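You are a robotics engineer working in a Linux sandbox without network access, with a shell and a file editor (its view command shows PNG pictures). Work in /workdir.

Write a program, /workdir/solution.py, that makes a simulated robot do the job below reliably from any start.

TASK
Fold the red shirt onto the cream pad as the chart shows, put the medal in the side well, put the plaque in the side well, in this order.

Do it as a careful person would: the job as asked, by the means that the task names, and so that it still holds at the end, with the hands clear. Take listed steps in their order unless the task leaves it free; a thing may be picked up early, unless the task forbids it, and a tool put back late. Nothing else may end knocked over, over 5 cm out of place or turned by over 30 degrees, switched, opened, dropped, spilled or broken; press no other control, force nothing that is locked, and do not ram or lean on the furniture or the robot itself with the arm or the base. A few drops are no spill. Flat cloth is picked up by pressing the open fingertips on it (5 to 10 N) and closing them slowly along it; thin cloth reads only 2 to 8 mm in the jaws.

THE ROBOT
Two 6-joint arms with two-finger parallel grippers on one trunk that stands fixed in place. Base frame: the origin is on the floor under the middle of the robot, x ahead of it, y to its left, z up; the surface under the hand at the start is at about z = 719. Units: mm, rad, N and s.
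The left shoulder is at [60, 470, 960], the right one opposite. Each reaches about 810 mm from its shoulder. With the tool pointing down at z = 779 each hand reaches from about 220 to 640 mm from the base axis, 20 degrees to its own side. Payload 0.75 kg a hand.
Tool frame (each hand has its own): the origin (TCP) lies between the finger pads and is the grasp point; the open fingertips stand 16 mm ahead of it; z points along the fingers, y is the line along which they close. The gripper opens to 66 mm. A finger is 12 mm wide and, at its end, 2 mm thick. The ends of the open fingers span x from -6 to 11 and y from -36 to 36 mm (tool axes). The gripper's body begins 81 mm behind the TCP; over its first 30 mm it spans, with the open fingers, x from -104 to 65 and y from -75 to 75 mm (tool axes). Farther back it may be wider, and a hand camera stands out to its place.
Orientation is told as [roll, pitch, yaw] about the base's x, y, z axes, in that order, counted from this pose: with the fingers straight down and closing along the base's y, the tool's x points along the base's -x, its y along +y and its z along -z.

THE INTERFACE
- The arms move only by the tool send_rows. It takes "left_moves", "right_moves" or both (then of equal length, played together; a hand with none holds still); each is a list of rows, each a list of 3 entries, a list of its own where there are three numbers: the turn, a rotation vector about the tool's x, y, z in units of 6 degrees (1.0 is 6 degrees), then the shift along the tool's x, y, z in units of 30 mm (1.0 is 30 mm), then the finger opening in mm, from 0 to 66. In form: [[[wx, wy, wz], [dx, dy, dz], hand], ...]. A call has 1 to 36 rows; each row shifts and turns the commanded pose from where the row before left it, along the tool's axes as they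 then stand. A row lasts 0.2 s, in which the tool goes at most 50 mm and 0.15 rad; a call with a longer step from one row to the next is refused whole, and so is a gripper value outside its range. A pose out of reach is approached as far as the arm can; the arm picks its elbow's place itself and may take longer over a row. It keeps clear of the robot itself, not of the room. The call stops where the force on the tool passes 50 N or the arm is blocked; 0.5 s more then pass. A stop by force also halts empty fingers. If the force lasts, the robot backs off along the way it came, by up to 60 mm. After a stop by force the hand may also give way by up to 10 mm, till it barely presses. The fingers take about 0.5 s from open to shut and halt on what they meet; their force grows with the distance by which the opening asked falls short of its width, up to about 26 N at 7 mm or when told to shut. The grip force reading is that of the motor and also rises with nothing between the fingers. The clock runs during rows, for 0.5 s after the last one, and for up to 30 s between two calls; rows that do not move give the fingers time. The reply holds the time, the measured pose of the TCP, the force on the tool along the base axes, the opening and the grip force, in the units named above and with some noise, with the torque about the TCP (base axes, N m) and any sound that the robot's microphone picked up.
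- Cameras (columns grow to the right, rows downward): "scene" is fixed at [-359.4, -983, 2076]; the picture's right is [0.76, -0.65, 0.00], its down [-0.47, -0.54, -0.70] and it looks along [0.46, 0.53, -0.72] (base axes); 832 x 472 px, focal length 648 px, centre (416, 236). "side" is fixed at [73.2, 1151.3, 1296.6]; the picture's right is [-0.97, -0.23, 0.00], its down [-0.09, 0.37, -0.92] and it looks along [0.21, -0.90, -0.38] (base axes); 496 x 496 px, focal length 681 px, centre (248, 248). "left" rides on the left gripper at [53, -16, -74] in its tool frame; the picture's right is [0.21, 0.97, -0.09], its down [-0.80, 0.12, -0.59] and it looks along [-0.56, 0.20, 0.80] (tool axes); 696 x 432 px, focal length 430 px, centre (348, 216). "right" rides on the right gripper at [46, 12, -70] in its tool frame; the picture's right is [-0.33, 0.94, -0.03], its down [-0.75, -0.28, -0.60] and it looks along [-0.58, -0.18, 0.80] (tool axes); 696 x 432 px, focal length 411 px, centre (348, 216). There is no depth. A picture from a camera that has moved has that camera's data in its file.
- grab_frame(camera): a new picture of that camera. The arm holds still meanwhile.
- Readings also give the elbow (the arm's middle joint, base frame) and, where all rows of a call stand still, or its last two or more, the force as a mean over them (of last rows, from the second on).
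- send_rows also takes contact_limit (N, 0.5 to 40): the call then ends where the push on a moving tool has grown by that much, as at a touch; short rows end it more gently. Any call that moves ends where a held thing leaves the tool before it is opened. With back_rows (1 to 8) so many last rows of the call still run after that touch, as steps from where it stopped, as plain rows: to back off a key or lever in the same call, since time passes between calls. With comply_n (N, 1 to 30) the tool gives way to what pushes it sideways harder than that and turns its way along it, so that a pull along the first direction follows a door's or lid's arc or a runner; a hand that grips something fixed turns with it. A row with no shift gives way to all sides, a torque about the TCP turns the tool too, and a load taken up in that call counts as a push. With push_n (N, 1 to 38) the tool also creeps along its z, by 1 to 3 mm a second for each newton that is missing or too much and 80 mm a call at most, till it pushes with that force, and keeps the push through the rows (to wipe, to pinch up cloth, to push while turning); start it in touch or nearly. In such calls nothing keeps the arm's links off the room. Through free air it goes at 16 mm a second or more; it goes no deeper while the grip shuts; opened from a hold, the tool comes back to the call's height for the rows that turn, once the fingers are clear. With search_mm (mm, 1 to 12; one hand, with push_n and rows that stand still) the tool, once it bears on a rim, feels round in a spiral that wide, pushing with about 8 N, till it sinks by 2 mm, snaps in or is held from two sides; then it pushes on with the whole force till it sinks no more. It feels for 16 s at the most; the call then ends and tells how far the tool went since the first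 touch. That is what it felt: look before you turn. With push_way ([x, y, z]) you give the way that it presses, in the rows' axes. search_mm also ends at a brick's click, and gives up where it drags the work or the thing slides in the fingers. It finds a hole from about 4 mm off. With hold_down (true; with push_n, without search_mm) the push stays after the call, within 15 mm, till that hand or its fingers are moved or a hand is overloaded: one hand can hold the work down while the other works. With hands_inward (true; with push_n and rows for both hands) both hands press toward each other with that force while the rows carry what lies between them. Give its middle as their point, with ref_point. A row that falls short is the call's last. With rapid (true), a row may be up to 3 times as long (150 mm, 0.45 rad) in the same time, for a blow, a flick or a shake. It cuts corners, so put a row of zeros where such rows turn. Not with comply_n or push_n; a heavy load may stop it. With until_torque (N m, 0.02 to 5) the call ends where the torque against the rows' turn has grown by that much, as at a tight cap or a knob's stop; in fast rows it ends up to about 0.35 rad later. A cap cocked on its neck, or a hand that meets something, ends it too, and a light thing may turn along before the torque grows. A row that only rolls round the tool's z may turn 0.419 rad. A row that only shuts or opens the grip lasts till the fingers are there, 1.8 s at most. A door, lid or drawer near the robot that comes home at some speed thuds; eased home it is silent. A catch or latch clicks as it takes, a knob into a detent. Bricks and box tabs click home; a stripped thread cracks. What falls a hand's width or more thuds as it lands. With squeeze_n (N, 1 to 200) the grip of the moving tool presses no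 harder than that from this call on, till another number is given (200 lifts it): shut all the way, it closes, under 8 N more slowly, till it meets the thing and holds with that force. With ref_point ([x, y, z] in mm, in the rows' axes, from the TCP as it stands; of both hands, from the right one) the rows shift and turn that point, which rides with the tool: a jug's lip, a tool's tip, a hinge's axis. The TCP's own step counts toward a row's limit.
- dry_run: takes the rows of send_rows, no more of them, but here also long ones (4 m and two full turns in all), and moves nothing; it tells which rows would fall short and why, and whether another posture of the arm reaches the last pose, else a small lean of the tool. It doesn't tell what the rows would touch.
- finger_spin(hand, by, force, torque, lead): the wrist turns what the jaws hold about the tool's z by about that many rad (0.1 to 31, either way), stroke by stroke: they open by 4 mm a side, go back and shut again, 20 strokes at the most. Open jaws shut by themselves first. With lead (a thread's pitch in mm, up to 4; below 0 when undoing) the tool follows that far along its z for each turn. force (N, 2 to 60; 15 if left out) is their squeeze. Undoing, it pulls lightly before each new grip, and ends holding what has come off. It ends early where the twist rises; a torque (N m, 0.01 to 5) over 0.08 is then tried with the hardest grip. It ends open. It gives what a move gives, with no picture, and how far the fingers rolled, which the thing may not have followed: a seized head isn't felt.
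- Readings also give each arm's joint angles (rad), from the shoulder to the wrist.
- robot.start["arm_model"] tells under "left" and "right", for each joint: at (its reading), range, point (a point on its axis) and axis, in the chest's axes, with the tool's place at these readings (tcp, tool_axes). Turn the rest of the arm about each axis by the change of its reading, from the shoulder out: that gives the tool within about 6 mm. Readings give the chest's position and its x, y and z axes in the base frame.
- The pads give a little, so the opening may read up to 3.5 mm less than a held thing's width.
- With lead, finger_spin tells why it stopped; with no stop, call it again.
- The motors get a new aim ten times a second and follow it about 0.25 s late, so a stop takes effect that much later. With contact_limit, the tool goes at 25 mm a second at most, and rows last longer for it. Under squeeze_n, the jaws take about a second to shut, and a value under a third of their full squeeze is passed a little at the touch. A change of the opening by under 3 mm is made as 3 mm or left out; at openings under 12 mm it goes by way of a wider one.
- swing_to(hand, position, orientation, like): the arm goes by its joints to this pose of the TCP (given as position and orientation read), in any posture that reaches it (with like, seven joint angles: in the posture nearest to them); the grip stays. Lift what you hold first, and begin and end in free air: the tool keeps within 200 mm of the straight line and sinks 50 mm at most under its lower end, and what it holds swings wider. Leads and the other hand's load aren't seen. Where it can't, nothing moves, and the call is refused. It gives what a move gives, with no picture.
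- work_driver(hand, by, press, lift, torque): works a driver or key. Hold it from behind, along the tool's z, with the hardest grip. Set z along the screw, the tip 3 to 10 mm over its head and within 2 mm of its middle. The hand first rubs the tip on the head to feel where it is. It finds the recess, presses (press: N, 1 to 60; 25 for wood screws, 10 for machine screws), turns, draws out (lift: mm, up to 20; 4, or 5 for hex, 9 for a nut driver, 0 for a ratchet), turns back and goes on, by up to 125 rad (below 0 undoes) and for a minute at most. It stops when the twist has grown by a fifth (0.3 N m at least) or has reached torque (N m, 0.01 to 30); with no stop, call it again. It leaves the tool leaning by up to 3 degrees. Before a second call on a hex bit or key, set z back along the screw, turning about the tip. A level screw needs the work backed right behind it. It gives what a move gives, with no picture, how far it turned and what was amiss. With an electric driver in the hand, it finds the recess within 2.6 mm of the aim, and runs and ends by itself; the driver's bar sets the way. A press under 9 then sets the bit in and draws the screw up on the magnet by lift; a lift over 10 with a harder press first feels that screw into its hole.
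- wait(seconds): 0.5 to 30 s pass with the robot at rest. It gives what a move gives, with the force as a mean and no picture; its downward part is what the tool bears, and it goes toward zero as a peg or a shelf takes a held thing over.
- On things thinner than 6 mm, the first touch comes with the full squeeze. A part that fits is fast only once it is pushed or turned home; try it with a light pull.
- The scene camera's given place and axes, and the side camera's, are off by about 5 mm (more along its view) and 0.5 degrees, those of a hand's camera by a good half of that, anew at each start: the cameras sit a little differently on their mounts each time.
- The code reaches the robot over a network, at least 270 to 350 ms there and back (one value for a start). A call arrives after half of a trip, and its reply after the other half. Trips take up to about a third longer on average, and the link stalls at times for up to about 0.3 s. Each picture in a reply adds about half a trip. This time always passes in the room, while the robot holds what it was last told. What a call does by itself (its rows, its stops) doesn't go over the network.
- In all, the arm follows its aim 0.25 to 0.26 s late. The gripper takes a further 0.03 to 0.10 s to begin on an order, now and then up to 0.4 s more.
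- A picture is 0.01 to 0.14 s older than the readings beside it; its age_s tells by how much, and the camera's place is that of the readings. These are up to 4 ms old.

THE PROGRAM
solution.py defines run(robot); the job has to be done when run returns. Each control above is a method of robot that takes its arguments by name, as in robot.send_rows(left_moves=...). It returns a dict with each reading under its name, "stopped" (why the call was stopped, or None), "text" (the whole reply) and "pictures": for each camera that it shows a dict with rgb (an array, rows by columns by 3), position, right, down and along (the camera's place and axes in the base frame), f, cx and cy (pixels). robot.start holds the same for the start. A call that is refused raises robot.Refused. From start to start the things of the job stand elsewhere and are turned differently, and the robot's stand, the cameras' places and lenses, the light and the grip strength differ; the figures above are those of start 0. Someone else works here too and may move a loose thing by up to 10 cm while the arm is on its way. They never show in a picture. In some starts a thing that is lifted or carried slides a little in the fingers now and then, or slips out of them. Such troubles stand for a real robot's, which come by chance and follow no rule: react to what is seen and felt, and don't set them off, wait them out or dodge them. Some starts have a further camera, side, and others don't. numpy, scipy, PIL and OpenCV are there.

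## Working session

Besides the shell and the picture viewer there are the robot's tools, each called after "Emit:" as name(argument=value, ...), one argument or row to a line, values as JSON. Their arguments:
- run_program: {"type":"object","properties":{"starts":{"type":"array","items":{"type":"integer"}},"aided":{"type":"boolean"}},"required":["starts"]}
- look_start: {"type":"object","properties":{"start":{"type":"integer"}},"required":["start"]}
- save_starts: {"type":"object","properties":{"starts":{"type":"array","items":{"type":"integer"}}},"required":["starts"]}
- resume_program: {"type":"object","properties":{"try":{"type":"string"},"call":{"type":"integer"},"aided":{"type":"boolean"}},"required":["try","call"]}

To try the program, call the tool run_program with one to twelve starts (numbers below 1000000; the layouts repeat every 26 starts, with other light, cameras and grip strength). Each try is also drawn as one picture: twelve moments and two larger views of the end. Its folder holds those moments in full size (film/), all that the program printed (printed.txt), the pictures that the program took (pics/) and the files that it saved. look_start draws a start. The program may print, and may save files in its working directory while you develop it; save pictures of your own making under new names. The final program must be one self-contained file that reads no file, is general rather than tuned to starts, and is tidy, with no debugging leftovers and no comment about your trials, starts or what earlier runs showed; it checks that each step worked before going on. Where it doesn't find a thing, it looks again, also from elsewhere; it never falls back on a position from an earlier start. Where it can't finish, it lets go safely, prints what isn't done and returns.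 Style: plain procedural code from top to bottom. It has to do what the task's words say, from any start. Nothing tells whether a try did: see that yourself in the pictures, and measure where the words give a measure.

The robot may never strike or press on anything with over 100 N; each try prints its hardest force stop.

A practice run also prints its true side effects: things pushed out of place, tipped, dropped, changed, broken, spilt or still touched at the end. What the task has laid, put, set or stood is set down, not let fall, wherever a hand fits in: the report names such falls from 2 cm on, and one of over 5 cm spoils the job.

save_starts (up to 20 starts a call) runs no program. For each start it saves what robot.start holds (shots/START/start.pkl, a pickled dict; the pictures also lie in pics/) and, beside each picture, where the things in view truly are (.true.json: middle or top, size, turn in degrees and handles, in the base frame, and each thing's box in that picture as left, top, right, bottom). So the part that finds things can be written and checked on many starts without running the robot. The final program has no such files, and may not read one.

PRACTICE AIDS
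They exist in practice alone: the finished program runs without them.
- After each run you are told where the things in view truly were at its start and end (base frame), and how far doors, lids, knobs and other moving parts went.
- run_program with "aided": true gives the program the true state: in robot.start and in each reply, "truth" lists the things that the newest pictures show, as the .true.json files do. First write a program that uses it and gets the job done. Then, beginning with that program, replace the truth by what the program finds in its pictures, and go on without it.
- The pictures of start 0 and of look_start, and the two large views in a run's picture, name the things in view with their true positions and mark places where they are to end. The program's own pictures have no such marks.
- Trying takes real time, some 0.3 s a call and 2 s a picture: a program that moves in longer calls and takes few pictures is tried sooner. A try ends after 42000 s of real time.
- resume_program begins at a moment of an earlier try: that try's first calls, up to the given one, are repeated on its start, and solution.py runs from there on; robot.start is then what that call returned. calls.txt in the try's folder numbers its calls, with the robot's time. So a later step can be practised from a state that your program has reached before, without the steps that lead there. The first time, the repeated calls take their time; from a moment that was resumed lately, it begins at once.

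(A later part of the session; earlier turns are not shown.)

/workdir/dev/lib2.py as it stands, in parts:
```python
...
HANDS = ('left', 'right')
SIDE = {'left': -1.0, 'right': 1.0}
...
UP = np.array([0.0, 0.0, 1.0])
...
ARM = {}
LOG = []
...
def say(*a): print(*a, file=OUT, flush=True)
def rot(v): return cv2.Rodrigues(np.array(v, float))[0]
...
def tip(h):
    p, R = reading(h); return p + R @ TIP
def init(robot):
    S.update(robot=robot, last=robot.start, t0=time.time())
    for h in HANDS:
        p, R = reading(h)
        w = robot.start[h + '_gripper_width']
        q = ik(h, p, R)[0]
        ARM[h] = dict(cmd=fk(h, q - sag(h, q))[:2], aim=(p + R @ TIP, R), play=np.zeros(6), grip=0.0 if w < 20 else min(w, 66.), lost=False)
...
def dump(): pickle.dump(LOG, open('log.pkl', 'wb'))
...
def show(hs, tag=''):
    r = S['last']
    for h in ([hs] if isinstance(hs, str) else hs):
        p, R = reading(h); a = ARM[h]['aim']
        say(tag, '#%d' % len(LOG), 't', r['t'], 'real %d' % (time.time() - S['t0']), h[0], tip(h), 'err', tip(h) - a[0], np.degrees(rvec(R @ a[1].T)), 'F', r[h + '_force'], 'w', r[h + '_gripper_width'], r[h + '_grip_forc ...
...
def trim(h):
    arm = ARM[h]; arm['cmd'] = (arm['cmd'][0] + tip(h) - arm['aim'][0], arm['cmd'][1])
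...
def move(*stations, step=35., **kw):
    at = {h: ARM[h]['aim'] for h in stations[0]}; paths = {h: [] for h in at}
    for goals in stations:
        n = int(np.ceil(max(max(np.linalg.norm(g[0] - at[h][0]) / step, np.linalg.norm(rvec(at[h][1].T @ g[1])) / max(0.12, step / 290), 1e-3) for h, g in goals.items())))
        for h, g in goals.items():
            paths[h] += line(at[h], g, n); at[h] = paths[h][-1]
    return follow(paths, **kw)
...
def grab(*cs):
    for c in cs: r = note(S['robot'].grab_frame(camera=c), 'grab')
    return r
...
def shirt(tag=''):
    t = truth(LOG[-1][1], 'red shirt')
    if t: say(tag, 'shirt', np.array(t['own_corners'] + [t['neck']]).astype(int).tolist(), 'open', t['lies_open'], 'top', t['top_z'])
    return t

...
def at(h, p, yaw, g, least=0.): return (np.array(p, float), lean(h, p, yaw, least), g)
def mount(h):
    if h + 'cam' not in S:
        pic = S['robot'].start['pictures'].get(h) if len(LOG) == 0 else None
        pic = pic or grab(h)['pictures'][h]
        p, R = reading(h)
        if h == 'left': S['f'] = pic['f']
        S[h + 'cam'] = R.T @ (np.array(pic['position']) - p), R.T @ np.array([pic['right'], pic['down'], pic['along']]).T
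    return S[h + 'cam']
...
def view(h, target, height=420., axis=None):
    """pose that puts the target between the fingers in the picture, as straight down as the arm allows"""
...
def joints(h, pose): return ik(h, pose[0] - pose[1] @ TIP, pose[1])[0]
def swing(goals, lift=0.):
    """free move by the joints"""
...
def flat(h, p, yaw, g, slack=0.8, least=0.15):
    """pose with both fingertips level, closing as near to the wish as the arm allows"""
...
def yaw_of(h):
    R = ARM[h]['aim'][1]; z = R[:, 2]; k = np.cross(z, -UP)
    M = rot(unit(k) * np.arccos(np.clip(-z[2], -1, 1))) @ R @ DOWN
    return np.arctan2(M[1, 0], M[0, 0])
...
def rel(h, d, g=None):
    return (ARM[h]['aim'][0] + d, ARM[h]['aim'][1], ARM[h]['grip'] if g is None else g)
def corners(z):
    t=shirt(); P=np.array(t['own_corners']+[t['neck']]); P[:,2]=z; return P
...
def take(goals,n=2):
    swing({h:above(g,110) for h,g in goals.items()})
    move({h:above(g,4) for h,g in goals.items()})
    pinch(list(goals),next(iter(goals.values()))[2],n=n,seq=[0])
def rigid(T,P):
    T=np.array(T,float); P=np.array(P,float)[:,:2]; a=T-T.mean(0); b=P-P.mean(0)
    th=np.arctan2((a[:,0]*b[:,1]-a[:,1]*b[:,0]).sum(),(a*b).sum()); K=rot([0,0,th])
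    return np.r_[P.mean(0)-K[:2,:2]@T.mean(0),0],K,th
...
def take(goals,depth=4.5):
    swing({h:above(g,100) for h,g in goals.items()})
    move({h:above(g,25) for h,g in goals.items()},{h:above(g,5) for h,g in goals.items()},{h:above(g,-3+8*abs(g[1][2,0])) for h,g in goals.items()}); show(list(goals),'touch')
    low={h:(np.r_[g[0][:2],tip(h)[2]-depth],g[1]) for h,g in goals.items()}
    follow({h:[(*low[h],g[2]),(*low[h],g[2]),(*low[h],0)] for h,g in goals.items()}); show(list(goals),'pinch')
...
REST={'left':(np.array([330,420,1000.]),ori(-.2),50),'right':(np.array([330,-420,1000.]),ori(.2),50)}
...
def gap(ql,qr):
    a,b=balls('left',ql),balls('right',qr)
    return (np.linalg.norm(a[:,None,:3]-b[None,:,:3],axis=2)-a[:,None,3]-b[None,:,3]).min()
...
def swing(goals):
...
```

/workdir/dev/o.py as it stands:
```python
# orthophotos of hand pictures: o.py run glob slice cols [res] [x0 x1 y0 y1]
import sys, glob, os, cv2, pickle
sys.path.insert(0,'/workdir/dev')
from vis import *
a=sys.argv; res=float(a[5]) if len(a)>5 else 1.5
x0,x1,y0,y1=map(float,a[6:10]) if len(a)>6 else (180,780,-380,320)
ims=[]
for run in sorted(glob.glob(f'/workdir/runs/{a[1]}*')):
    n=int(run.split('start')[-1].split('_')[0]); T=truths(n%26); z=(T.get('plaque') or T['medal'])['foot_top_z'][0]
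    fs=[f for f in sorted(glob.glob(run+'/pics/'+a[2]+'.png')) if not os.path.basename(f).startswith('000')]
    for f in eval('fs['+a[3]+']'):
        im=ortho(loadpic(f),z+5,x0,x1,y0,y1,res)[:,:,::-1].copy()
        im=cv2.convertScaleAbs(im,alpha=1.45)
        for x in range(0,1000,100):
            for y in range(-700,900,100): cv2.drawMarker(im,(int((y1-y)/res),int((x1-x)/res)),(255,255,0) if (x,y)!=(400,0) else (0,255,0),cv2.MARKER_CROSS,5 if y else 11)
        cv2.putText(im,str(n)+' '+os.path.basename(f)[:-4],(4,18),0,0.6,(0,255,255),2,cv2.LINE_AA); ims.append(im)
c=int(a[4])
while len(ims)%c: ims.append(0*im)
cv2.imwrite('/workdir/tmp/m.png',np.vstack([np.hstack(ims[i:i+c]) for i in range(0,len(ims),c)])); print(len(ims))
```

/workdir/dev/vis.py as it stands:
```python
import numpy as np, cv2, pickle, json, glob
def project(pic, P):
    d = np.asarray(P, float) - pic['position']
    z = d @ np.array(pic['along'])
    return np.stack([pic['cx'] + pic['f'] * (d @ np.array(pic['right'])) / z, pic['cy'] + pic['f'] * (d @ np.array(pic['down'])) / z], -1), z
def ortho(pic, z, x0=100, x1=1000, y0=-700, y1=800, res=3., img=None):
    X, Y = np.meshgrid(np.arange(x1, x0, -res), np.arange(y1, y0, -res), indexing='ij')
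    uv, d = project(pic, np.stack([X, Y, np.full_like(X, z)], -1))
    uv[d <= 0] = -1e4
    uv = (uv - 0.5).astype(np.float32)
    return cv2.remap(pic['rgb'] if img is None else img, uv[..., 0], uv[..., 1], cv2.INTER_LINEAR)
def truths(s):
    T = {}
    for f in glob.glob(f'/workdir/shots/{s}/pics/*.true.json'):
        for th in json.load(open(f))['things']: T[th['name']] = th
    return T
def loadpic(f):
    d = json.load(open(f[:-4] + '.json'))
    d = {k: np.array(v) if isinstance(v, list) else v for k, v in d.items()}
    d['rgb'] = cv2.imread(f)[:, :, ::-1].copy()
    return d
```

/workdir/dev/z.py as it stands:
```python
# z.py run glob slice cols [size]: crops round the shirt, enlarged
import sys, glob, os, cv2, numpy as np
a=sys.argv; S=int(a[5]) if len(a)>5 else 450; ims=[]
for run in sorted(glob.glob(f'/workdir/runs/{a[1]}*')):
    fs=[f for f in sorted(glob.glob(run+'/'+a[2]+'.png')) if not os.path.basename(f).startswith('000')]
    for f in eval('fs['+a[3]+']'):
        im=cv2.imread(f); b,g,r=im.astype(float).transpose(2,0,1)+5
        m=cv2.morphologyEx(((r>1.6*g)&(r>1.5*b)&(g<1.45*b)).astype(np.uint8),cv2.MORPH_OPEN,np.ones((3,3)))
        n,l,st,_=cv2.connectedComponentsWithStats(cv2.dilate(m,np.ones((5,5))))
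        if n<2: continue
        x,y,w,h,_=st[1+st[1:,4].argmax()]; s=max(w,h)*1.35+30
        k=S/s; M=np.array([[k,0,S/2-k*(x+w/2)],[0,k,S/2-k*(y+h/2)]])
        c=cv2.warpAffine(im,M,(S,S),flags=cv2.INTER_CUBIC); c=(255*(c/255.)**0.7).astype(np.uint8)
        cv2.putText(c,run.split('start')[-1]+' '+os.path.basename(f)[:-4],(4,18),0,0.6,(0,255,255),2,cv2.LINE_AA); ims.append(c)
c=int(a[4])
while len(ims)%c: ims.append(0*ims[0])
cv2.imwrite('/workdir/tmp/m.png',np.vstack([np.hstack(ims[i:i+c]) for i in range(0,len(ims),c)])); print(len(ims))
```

View /workdir/tmp/m.png

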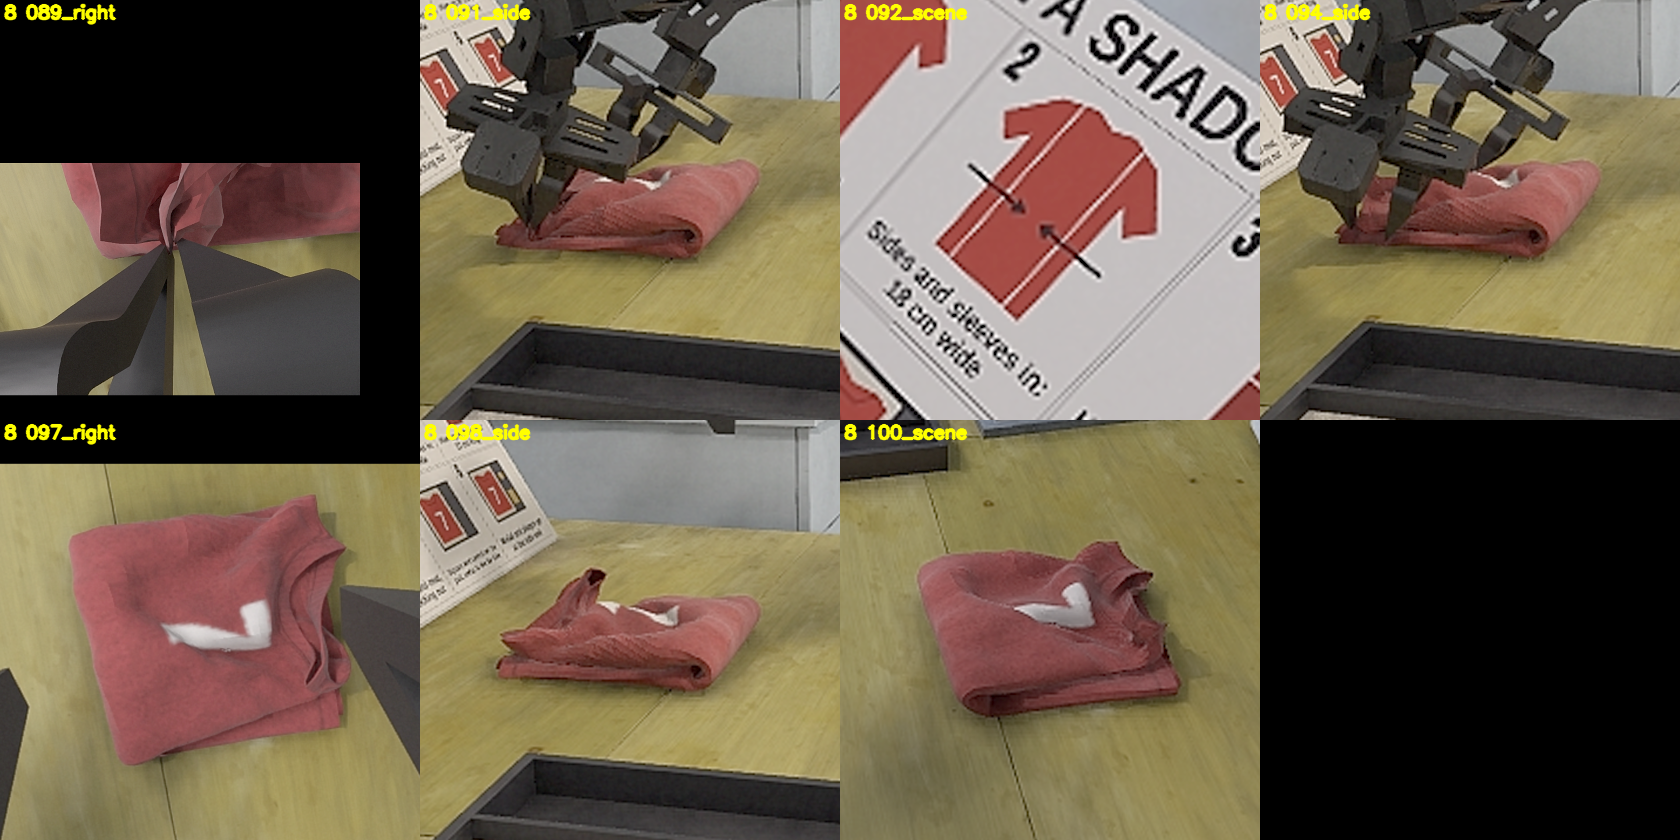

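```bash
cd /workdir && cat > dev/f14.py <<'EOF'
def frame(z):
    C,D,B,A,N=corners(z); d=N-(C+D)/2; th=np.arctan2(d[1],d[0])%(2*np.pi)-np.pi/2; K=rot([0,0,th]); return N-K@[0,415,0],K,th
def run_(robot):
    init(robot); mount('left'); mount('right'); z=724; th=2.007; K=rot([0,0,th])
    yl,yr=yaw_of('left'),yaw_of('right'); turn=np.pi-th
    xf=290; yh=140; ft=137; fh=50; sep=305
    def side(xl,zl,xr,zr,tw=0,g=0): return {'left':at('left',[xf+xl,yh-16,z+zl],yl+turn,g,.3),'right':at('right',[xf+xr,yh-16-sep,z+zr],yr+turn-tw,g,.3)}
    def tilt(c,ang,el,k,tw=0):
        d=320*np.array([np.cos(ang)*np.cos(el),np.sin(ang)*np.cos(el),-np.sin(el)])
        return {'left':at('left',c,yl+turn*k,0,.3),'right':at('right',np.array(c)+d,yr+turn*k-tw,0,.3)}
    move({'left':at('left',ARM['left']['aim'][0]+K@[-30,30,140],yl,0,.3),'right':at('right',ARM['right']['aim'][0]+K@[-70,0,70],yr,0,.3)},tilt([500,150,z+400],-2.2,.4,.5,.9),tilt([420,130,z+540],-1.6,.6,1,2),side(260,fh+410,260,ft+360,3)); show(HANDS); shirt(); grab('scene')
    trim('left'); trim('right')
    move(side(340,fh+400,390,ft+360,3),side(320,fh+350,345,ft+320,3),side(100,fh+105,100,ft+100,3),side(40,fh+45,40,ft+45,2.6),side(-30,fh-5,-75,ft-25,.8)); shirt(); grab('side','scene')
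    move(side(-15,32,-40,72,.2),side(10,32,20,64),side(30,25,80,50),side(44,16,125,25),side(46,11,135,13)); show(HANDS); shirt()
    move(side(46,11,135,13,0,20),side(48,18,150,13,0,20),side(50,35,175,16,0,20),side(50,90,175,90,0,20))
    swing({'left':REST['left'],'right':view('right',[430,-80,z],540,np.array([1,0,0]))}); grab('right')
    C,D,B,A,N=corners(z)
    o,K,th=rigid([[-150,0],[-245,330],[0,415]],[D,B,N]); o[2]=z; say('frame',o,th,[(K.T@(p-o))[:2] for p in (C,D,B,A,N)])
    take({'right':flat('right',B+K@[18,-5,0],th%(2*np.pi)-np.pi+.9,36),'left':flat('left',D+K@[10,16,0],-np.pi/2,36)})
    yl,yr=yaw_of('left'),yaw_of('right'); say(yl,yr)
    def side(xl,zl,xr,zr,g=0): return {'left':at('left',o+K@[-90+xl,16,zl],yl,g,.3),'right':at('right',o+K@[-90+xr,325,zr],yr,g,.3)}
    move(side(-35,25,-100,55),side(-15,34,-40,72),side(10,32,20,68),side(30,25,75,55),side(44,16,115,30),side(46,11,122,18)); show(HANDS); shirt()
    move(side(46,11,122,18,20),side(48,18,135,18,20),side(50,35,160,21,20),side(50,90,160,90,20))
    swing({'left':REST['left'],'right':view('right',[400,-80,z],500,np.array([1,0,0]))}); grab('right','side'); shirt(); say('call',len(LOG))
    o,K,th=frame(z); V={'left':130,'right':345}
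    def pose(t,dz):
        a=th+(np.pi/2+.3-th)*t; c=(o+K@[0,210,0])*(1-t)+t*np.array([470,10,z]); k=rot([0,0,a])
        return {h:at(h,c+k@[0,V[h]-210,dz[h]],a-2.4+.7*SIDE[h],0,.2) for h in HANDS}
    swing(pose(0,dict(left=100,right=100))); move(*[pose(0,dict(left=d,right=d+4)) for d in(30,8,-1)]); show(HANDS,'press')
    dz={h:tip(h)[2]-z-3 for h in HANDS}
    move(*[pose(t,dz) for t in np.linspace(0,1,6)[1:]]); show(HANDS,'turned'); move({h:rel(h,90*UP) for h in HANDS})
    swing({'right':view('right',[450,0,z],480),'left':REST['left']}); grab('right')
    o,K,th=frame(z); say('call',len(LOG))
    def both(v,h,g,w=72):
        return {k:at(k,o+K@[-SIDE[k]*w,v,h],th-np.pi/2-SIDE[k]*np.pi/2,g,.35) for k in HANDS}
    g={k:flat(k,o+K@[-SIDE[k]*72,396,0],th-np.pi/2-SIDE[k]*np.pi/2,46,.3,.35) for k in HANDS}
    say('gap',gap(*[joints(h,g[h]) for h in HANDS]))
    take(g)
    move(both(385,80,0),both(350,150,0),both(290,185,0),both(200,185,0,75)); shirt(); grab('side','left','right')
    C,D,B,A,N=corners(z); hem=(K.T@((C+D)/2-o))[1]; say('slide',hem,'call',len(LOG))
    move(both(hem+110,165,0,76),both(hem+65,125,0,77),both(hem+35,75,0,78),both(hem+18,45,0,78),both(hem,22,0,78)); show(HANDS); shirt(); grab('side')
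    move(both(hem,22,22,78),both(hem-10,22,22,78),both(hem-35,24,22,78),both(hem-35,100,22,85))
    swing({'right':view('right',o+K@[0,hem+100,0],420),'left':REST['left']}); grab('right','side'); shirt()
    dump()
EOF
cat dev/lib2.py dev/f14.py > solution.py
```

```text
(no output)
```

Emit:
resume_program(
  try="036_start8",
  call=29,
  aided=true,
)

```text
start 8: the program ran to its end; ended at 128 s after 30 calls; force stops 0; side effects: shirt is still touched; picture: runs/038_start8/film.png
truly, at the start (base frame, mm): red shirt middle [399.0, -20.0, 746.0], its own corners (two of the hem, then the upper outer ends) [[344.0, -24.0, 727.0], [405.0, -16.0, 726.0], [408.0, -90.0, 726.0], [400.0, 103.0, 726.0]], the middle of its top edge [455.0, -4.0, 726.0], 22% lying open; medal middle [324.0, -254.0, 735.0], turned -107.0 degrees; side well top [395.0, 351.0, 730.0], turned -89.0 degrees; plaque middle [437.0, -257.0, 733.0], turned -157.0 degrees; shadow box middle [392.0, 461.0, 740.0], turned -89.0 degrees
truly, at the end (base frame, mm): red shirt middle [449.0, 17.0, 734.0], its own corners (two of the hem, then the upper outer ends) [[648.0, 115.0, 738.0], [673.0, 44.0, 746.0], [334.0, 42.0, 756.0], [343.0, -66.0, 742.0]], the middle of its top edge [276.0, -65.0, 726.0], 46% lying open; medal middle [287.0, -383.0, 735.0], turned -106.0 degrees; plaque middle [371.0, -395.0, 733.0], turned -155.0 degrees; shadow box middle [392.0, 461.0, 740.0], turned -89.0 degrees
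truly, parts that move: white frame strut turns from 0 (shut) to 38 (open) degrees: 38.4 at the start, 38.4 to 38.4 on the way, 38.4 at the end
aborted
```

```bash
cd /workdir && cat runs/038_start8/out.txt | cut -c1-130; python3 dev/z.py 038 'pics/*' '-13:' 5 360
```

```text
 #3 t 69.9 real 52 l [ 557.2  122.8 1171.2] err [  7.2  -1.2 -12.8] [0.9 1.1 0.1] F [-4.0, 2.9, -4.1] w 2.3 28.9 
 #3 t 69.9 real 52 r [ 549.7 -179.6 1216.6] err [-0.3  1.4 -4.4] [-0.2  0.2  0.1] F [-3.9, -2.6, -3.4] w 2.5 28.8 
 shirt [[561, 132, 1165], [588, 150, 888], [574, -140, 759], [555, -167, 1220], [580, -239, 995]] open 0.15 top 1226.0
 shirt [[256, 140, 771], [493, 142, 726], [616, -140, 729], [202, -188, 830], [391, -262, 726]] open 0.84 top 843.0
 #8 t 83.1 real 147 l [324.9 127.  741.9] err [-11.1   3.    6.9] [ 0.8  1.4 -0.2] F [-1.2, 0.4, 1.6] w 2.3 29.2 
 #8 t 83.1 real 147 r [ 422.7 -178.4  740.4] err [-2.3  2.6  3.4] [0.2 0.  0.6] F [-2.7, -0.6, 3.6] w 2.3 28.6 
 shirt [[329, 139, 737], [493, 142, 726], [617, -139, 726], [416, -193, 745], [414, -267, 726]] open 0.68 top 769.0
 shirt [[342, 128, 738], [493, 142, 726], [617, -139, 726], [451, -185, 745], [415, -271, 726]] open 0.68 top 759.0
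frame [337.1 133.5 724. ] -2.9738682034955666 [array([-3.9,  6.3]), array([-155.2,   17.7]), array([-230.5,  315.4]), array([-59.2
touch #14 t 94.2 real 178 r [ 606.  -138.   732.1] err [ 7.5 -0.9  9. ] [ 0.5 -0.7 -0.3] F [-5.7, -3.1, 6.5] w 36.1 0.4 
touch #14 t 94.2 real 178 l [484.8 121.2 727.3] err [-1.  -3.3  5.1] [ 0.6  1.2 -0.2] F [-3.8, 2.0, 7.4] w 35.9 0.1 
pinch #15 t 96.5 real 193 r [ 604.2 -134.7  731.7] err [5.8 2.3 6. ] [ 0.8 -0.8 -0.2] F [3.9, 1.7, 2.5] w 2.7 29.2 
pinch #15 t 96.5 real 193 l [488.2 120.8 726.5] err [ 2.4 -3.7  5.7] [ 0.2  0.6 -0.2] F [-2.4, 1.7, 7.7] w 2.1 26.1 
-1.5707963267948968 0.9677244500942264
 #16 t 99.6 real 216 l [384.1 128.  734.9] err [ 1.   2.9 -0.1] [0.8 1.3 0.7] F [0.4, -0.2, 1.2] w 2.1 26.7 
 #16 t 99.6 real 216 r [ 360.  -190.4  741.3] err [ 0.2  1.9 -0.7] [ 0.   0.2 -0.3] F [0.3, 0.5, 2.2] w 2.7 28.6 
 shirt [[347, 135, 738], [399, 143, 753], [372, -183, 743], [425, -208, 748], [412, -275, 726]] open 0.43 top 775.0
 shirt [[345, 133, 738], [406, 137, 754], [318, -185, 758], [423, -210, 746], [402, -278, 726]] open 0.45 top 769.0
call 20
 shirt [[345, 133, 738], [406, 137, 754], [318, -185, 758], [423, -210, 746], [402, -278, 726]] open 0.45 top 769.0
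press #22 t 110.6 real 246 l [383.4   5.4 727.6] err [-0.4 -1.   4.6] [0.7 1.1 0.4] F [-2.4, 4.5, 7.9] w 0.0 22.9 
press #22 t 110.6 real 246 r [ 398.8 -203.3  730.7] err [1.3 4.8 3.7] [ 0.4 -0.1 -0.4] F [-4.1, -3.3, 15.9] w 0.0 21.8 
turned #23 t 114.5 real 284 l [547.3  29.1 729. ] err [ 0.8 -4.6  4.4] [0.3 0.6 0.1] F [-4.3, 2.3, 4.3] w 0.0 22.7 
turned #23 t 114.5 real 284 r [347.4 -25.6 733.4] err [6.4 4.3 5.7] [ 0.5 -0.2 -0.6] F [-1.3, -4.2, 6.8] w 0.0 21.9 
 shirt [[648, 116, 737], [675, 48, 745], [345, 51, 758], [349, -57, 744], [281, -54, 726]] open 0.45 top 766.0
call 26
gap 89.06305424062862
touch #29 t 125.2 real 307 l [276.   18.4 729.4] err [ 1.4 -1.8  5.7] [0.5 1.2 0.5] F [-1.7, 3.9, 8.2] w 45.8 0.0 
touch #29 t 125.2 real 307 r [ 321.6 -114.2  730.5] err [-1.5  1.2  6.7] [-0.   0.6  0.3] F [-7.3, -12.4, 18.5] w 43.9 0.0 
pinch #30 t 127.7 real 327 l [276.5  15.5 728. ] err [ 1.8 -4.7  5.1] [0.2 0.9 0.3] F [0.7, 0.7, 1.7] w 0.0 21.7 
pinch #30 t 127.7 real 327 r [ 326.  -111.6  730.2] err [2.9 3.8 6.2] [0.4 0.  0.1] F [-0.7, -3.2, 9.3] w 2.1 29.1 
10
```

View /workdir/tmp/m.png

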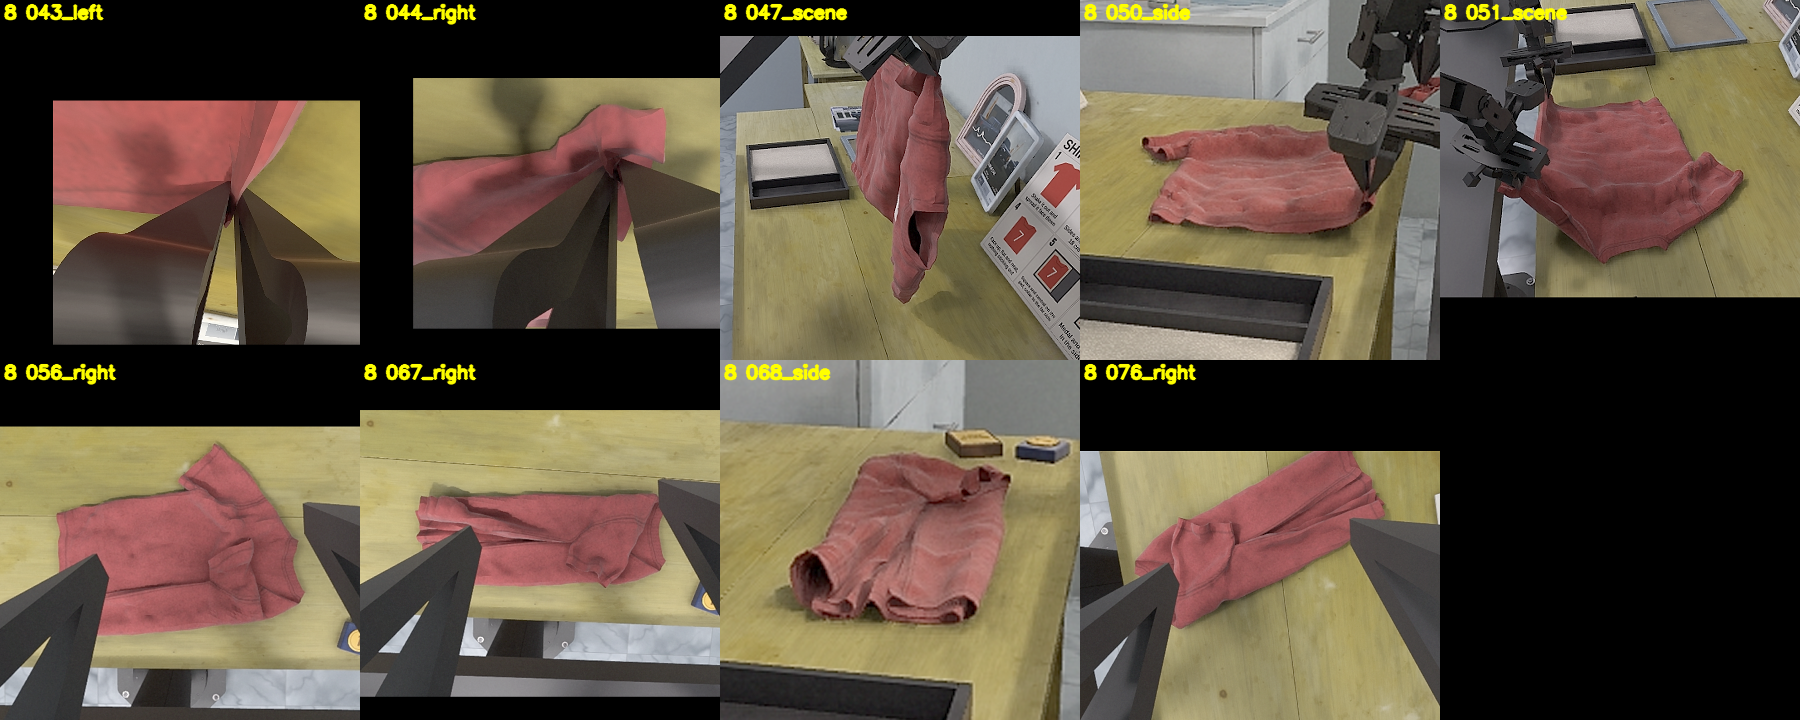

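```bash
cd /workdir && python3 dev/o.py 038 '*right' '-3:' 3 1 200 700 -350 250
```

```text
3
```

View /workdir/tmp/m.png

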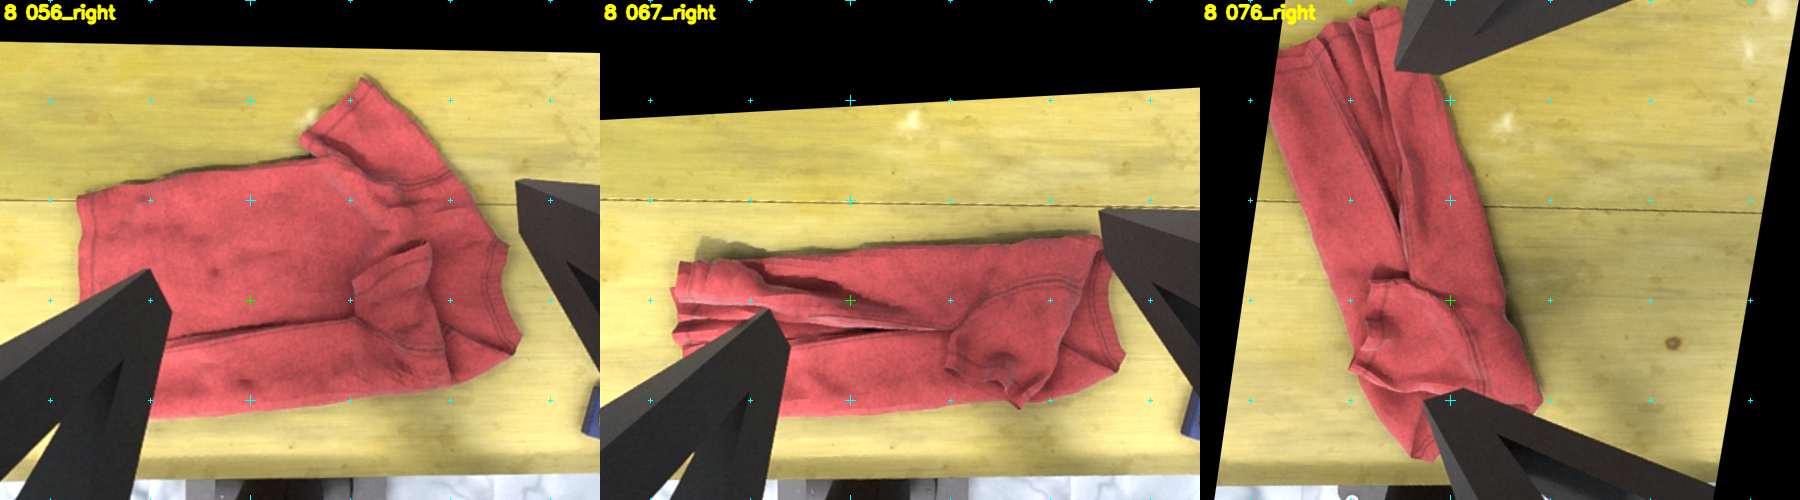

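```bash
cd /workdir && cat > tmp/t.py <<'EOF'
import sys; sys.path.insert(0,'dev')
from vis import *
from scipy.spatial.transform import Rotation
np.set_printoptions(precision=2,suppress=True,linewidth=170)
ims=[]
for s in range(26):
    st=pickle.load(open(f'shots/{s}/start.pkl','rb')); T=truths(s)
    print(s,T.get('shadow box',{}).get('size'),T['side well']['size'],end=' ')
    for h in('left','right'):
        p=st['pictures'][h]; R=Rotation.from_euler('xyz',st[h+'_orientation']).as_matrix()@np.diag([-1,1,-1.]); t=np.array(st[h+'_position'])
        print((R.T@(p['position']-t)).round(),R.T@p['along'],p['rgb'].shape[:2],int(p['f']),end=' ')
        if s<6:
            im=(255*(p['rgb'][:,:,::-1]/255.)**.6).astype(np.uint8).copy()
            for x in(-6,6,11):
                for y in(-36,-33,33,36):
                    uv=project(p,t+R@[x,y,16])[0]; cv2.circle(im,tuple(int(v) for v in uv),2,(0,0,255) if x==6 else (0,255,0),-1)
            ims.append(im[120:400,48:648])
    print()
cv2.imwrite('tmp/m.png',np.vstack([np.hstack(ims[i:i+3]) for i in range(0,12,3)]))
EOF
python3 tmp/t.py
```

```text
0 [319.0, 260.0, 32.0] [76.0, 238.0] [ 54. -18. -76.] [-0.56  0.2   0.8 ] (432, 696) 430 [ 47.  12. -70.] [-0.58 -0.18  0.8 ] (432, 696) 411 
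1 None [76.0, 238.0] [ 55. -11. -75.] [-0.58  0.22  0.78] (432, 696) 393 [ 49.  18. -68.] [-0.5  -0.18  0.85] (432, 696) 382 
2 [319.0, 260.0, 32.0] [76.0, 238.0] [ 45. -17. -73.] [-0.63  0.1   0.77] (432, 696) 349 [ 51.  10. -69.] [-0.63 -0.12  0.76] (432, 696) 344 
3 [319.0, 260.0, 32.0] [76.0, 238.0] [ 53. -11. -75.] [-0.54  0.21  0.81] (432, 696) 362 [ 49.  20. -72.] [-0.55 -0.13  0.83] (432, 696) 434 
4 None [76.0, 238.0] [ 48. -10. -71.] [-0.62  0.13  0.77] (432, 696) 406 [ 51.   9. -72.] [-0.61 -0.17  0.77] (432, 696) 379 
5 None [76.0, 238.0] [ 51.  -9. -74.] [-0.57  0.13  0.81] (432, 696) 358 [ 55.  14. -71.] [-0.63 -0.15  0.76] (432, 696) 427 
6 [319.0, 260.0, 32.0] [76.0, 238.0] [ 48. -17. -74.] [-0.63  0.16  0.76] (432, 696) 365 [ 47.  11. -67.] [-0.61 -0.1   0.79] (432, 696) 430 
7 [319.0, 260.0, 32.0] [76.0, 238.0] [ 48. -10. -70.] [-0.6   0.22  0.77] (432, 696) 385 [ 51.  13. -72.] [-0.62 -0.18  0.76] (432, 696) 382 
8 [319.0, 260.0, 32.0] [76.0, 238.0] [ 54. -11. -76.] [-0.61  0.18  0.77] (432, 696) 376 [ 53.  13. -70.] [-0.55 -0.15  0.82] (432, 696) 410 
9 [319.0, 260.0, 32.0] [76.0, 238.0] [ 52. -17. -74.] [-0.52  0.19  0.83] (432, 696) 367 [ 54.  14. -68.] [-0.54 -0.16  0.82] (432, 696) 363 
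10 [319.0, 260.0, 32.0] [76.0, 238.0] [ 50. -18. -72.] [-0.6   0.22  0.77] (432, 696) 375 [ 47.  12. -71.] [-0.59 -0.16  0.79] (432, 696) 425 
11 None [76.0, 238.0] [ 52. -18. -73.] [-0.62  0.2   0.76] (432, 696) 422 [ 46.  13. -68.] [-0.54 -0.17  0.83] (432, 696) 399 
12 [319.0, 260.0, 32.0] [76.0, 238.0] [ 49. -18. -75.] [-0.6   0.15  0.79] (432, 696) 381 [ 55.  11. -73.] [-0.58 -0.21  0.79] (432, 696) 405 
13 None [76.0, 238.0] [ 54. -14. -72.] [-0.54  0.12  0.83] (432, 696) 427 [ 48.  18. -69.] [-0.62 -0.12  0.78] (432, 696) 356 
14 [319.0, 260.0, 32.0] [76.0, 238.0] [ 54. -12. -74.] [-0.59  0.09  0.8 ] (432, 696) 372 [ 50.  16. -69.] [-0.58 -0.17  0.8 ] (432, 696) 428 
15 [319.0, 260.0, 32.0] [76.0, 238.0] [ 52. -12. -72.] [-0.51  0.21  0.84] (432, 696) 394 [ 55.  14. -71.] [-0.55 -0.2   0.81] (432, 696) 361 
16 None [76.0, 238.0] [ 48.  -9. -73.] [-0.52  0.11  0.85] (432, 696) 424 [ 55.  17. -72.] [-0.61 -0.14  0.78] (432, 696) 397 
17 None [76.0, 238.0] [ 53.  -9. -73.] [-0.58  0.22  0.78] (432, 696) 401 [ 50.   9. -70.] [-0.52 -0.13  0.84] (432, 696) 346 
18 [319.0, 260.0, 32.0] [76.0, 238.0] [ 52. -11. -73.] [-0.6   0.12  0.79] (432, 696) 436 [ 50.  12. -70.] [-0.58 -0.12  0.81] (432, 696) 421 
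19 [319.0, 260.0, 32.0] [76.0, 238.0] [ 52. -15. -73.] [-0.53  0.13  0.84] (432, 696) 346 [ 54.  14. -73.] [-0.58 -0.16  0.8 ] (432, 696) 354 
20 None [76.0, 238.0] [ 59. -10. -75.] [-0.63  0.13  0.76] (432, 696) 362 [ 45.  19. -70.] [-0.63 -0.09  0.77] (432, 696) 405 
21 None [76.0, 238.0] [ 55. -13. -74.] [-0.63  0.19  0.75] (432, 696) 385 [ 51.  13. -73.] [-0.56 -0.18  0.81] (432, 696) 421 
22 [319.0, 260.0, 32.0] [76.0, 238.0] [ 55. -16. -76.] [-0.5   0.21  0.84] (432, 696) 405 [ 49.  17. -73.] [-0.61 -0.12  0.78] (432, 696) 394 
23 [319.0, 260.0, 32.0] [76.0, 238.0] [ 50.  -8. -72.] [-0.58  0.11  0.81] (432, 696) 356 [ 52.  12. -69.] [-0.64 -0.15  0.75] (432, 696) 352 
24 None [76.0, 238.0] [ 50. -18. -74.] [-0.5   0.14  0.85] (432, 696) 367 [ 51.  13. -71.] [-0.59 -0.17  0.79] (432, 696) 383 
25 None [76.0, 238.0] [ 47. -14. -70.] [-0.53  0.14  0.83] (432, 696) 354 [ 58.  12. -72.] [-0.61 -0.2   0.76] (432, 696) 384 
```

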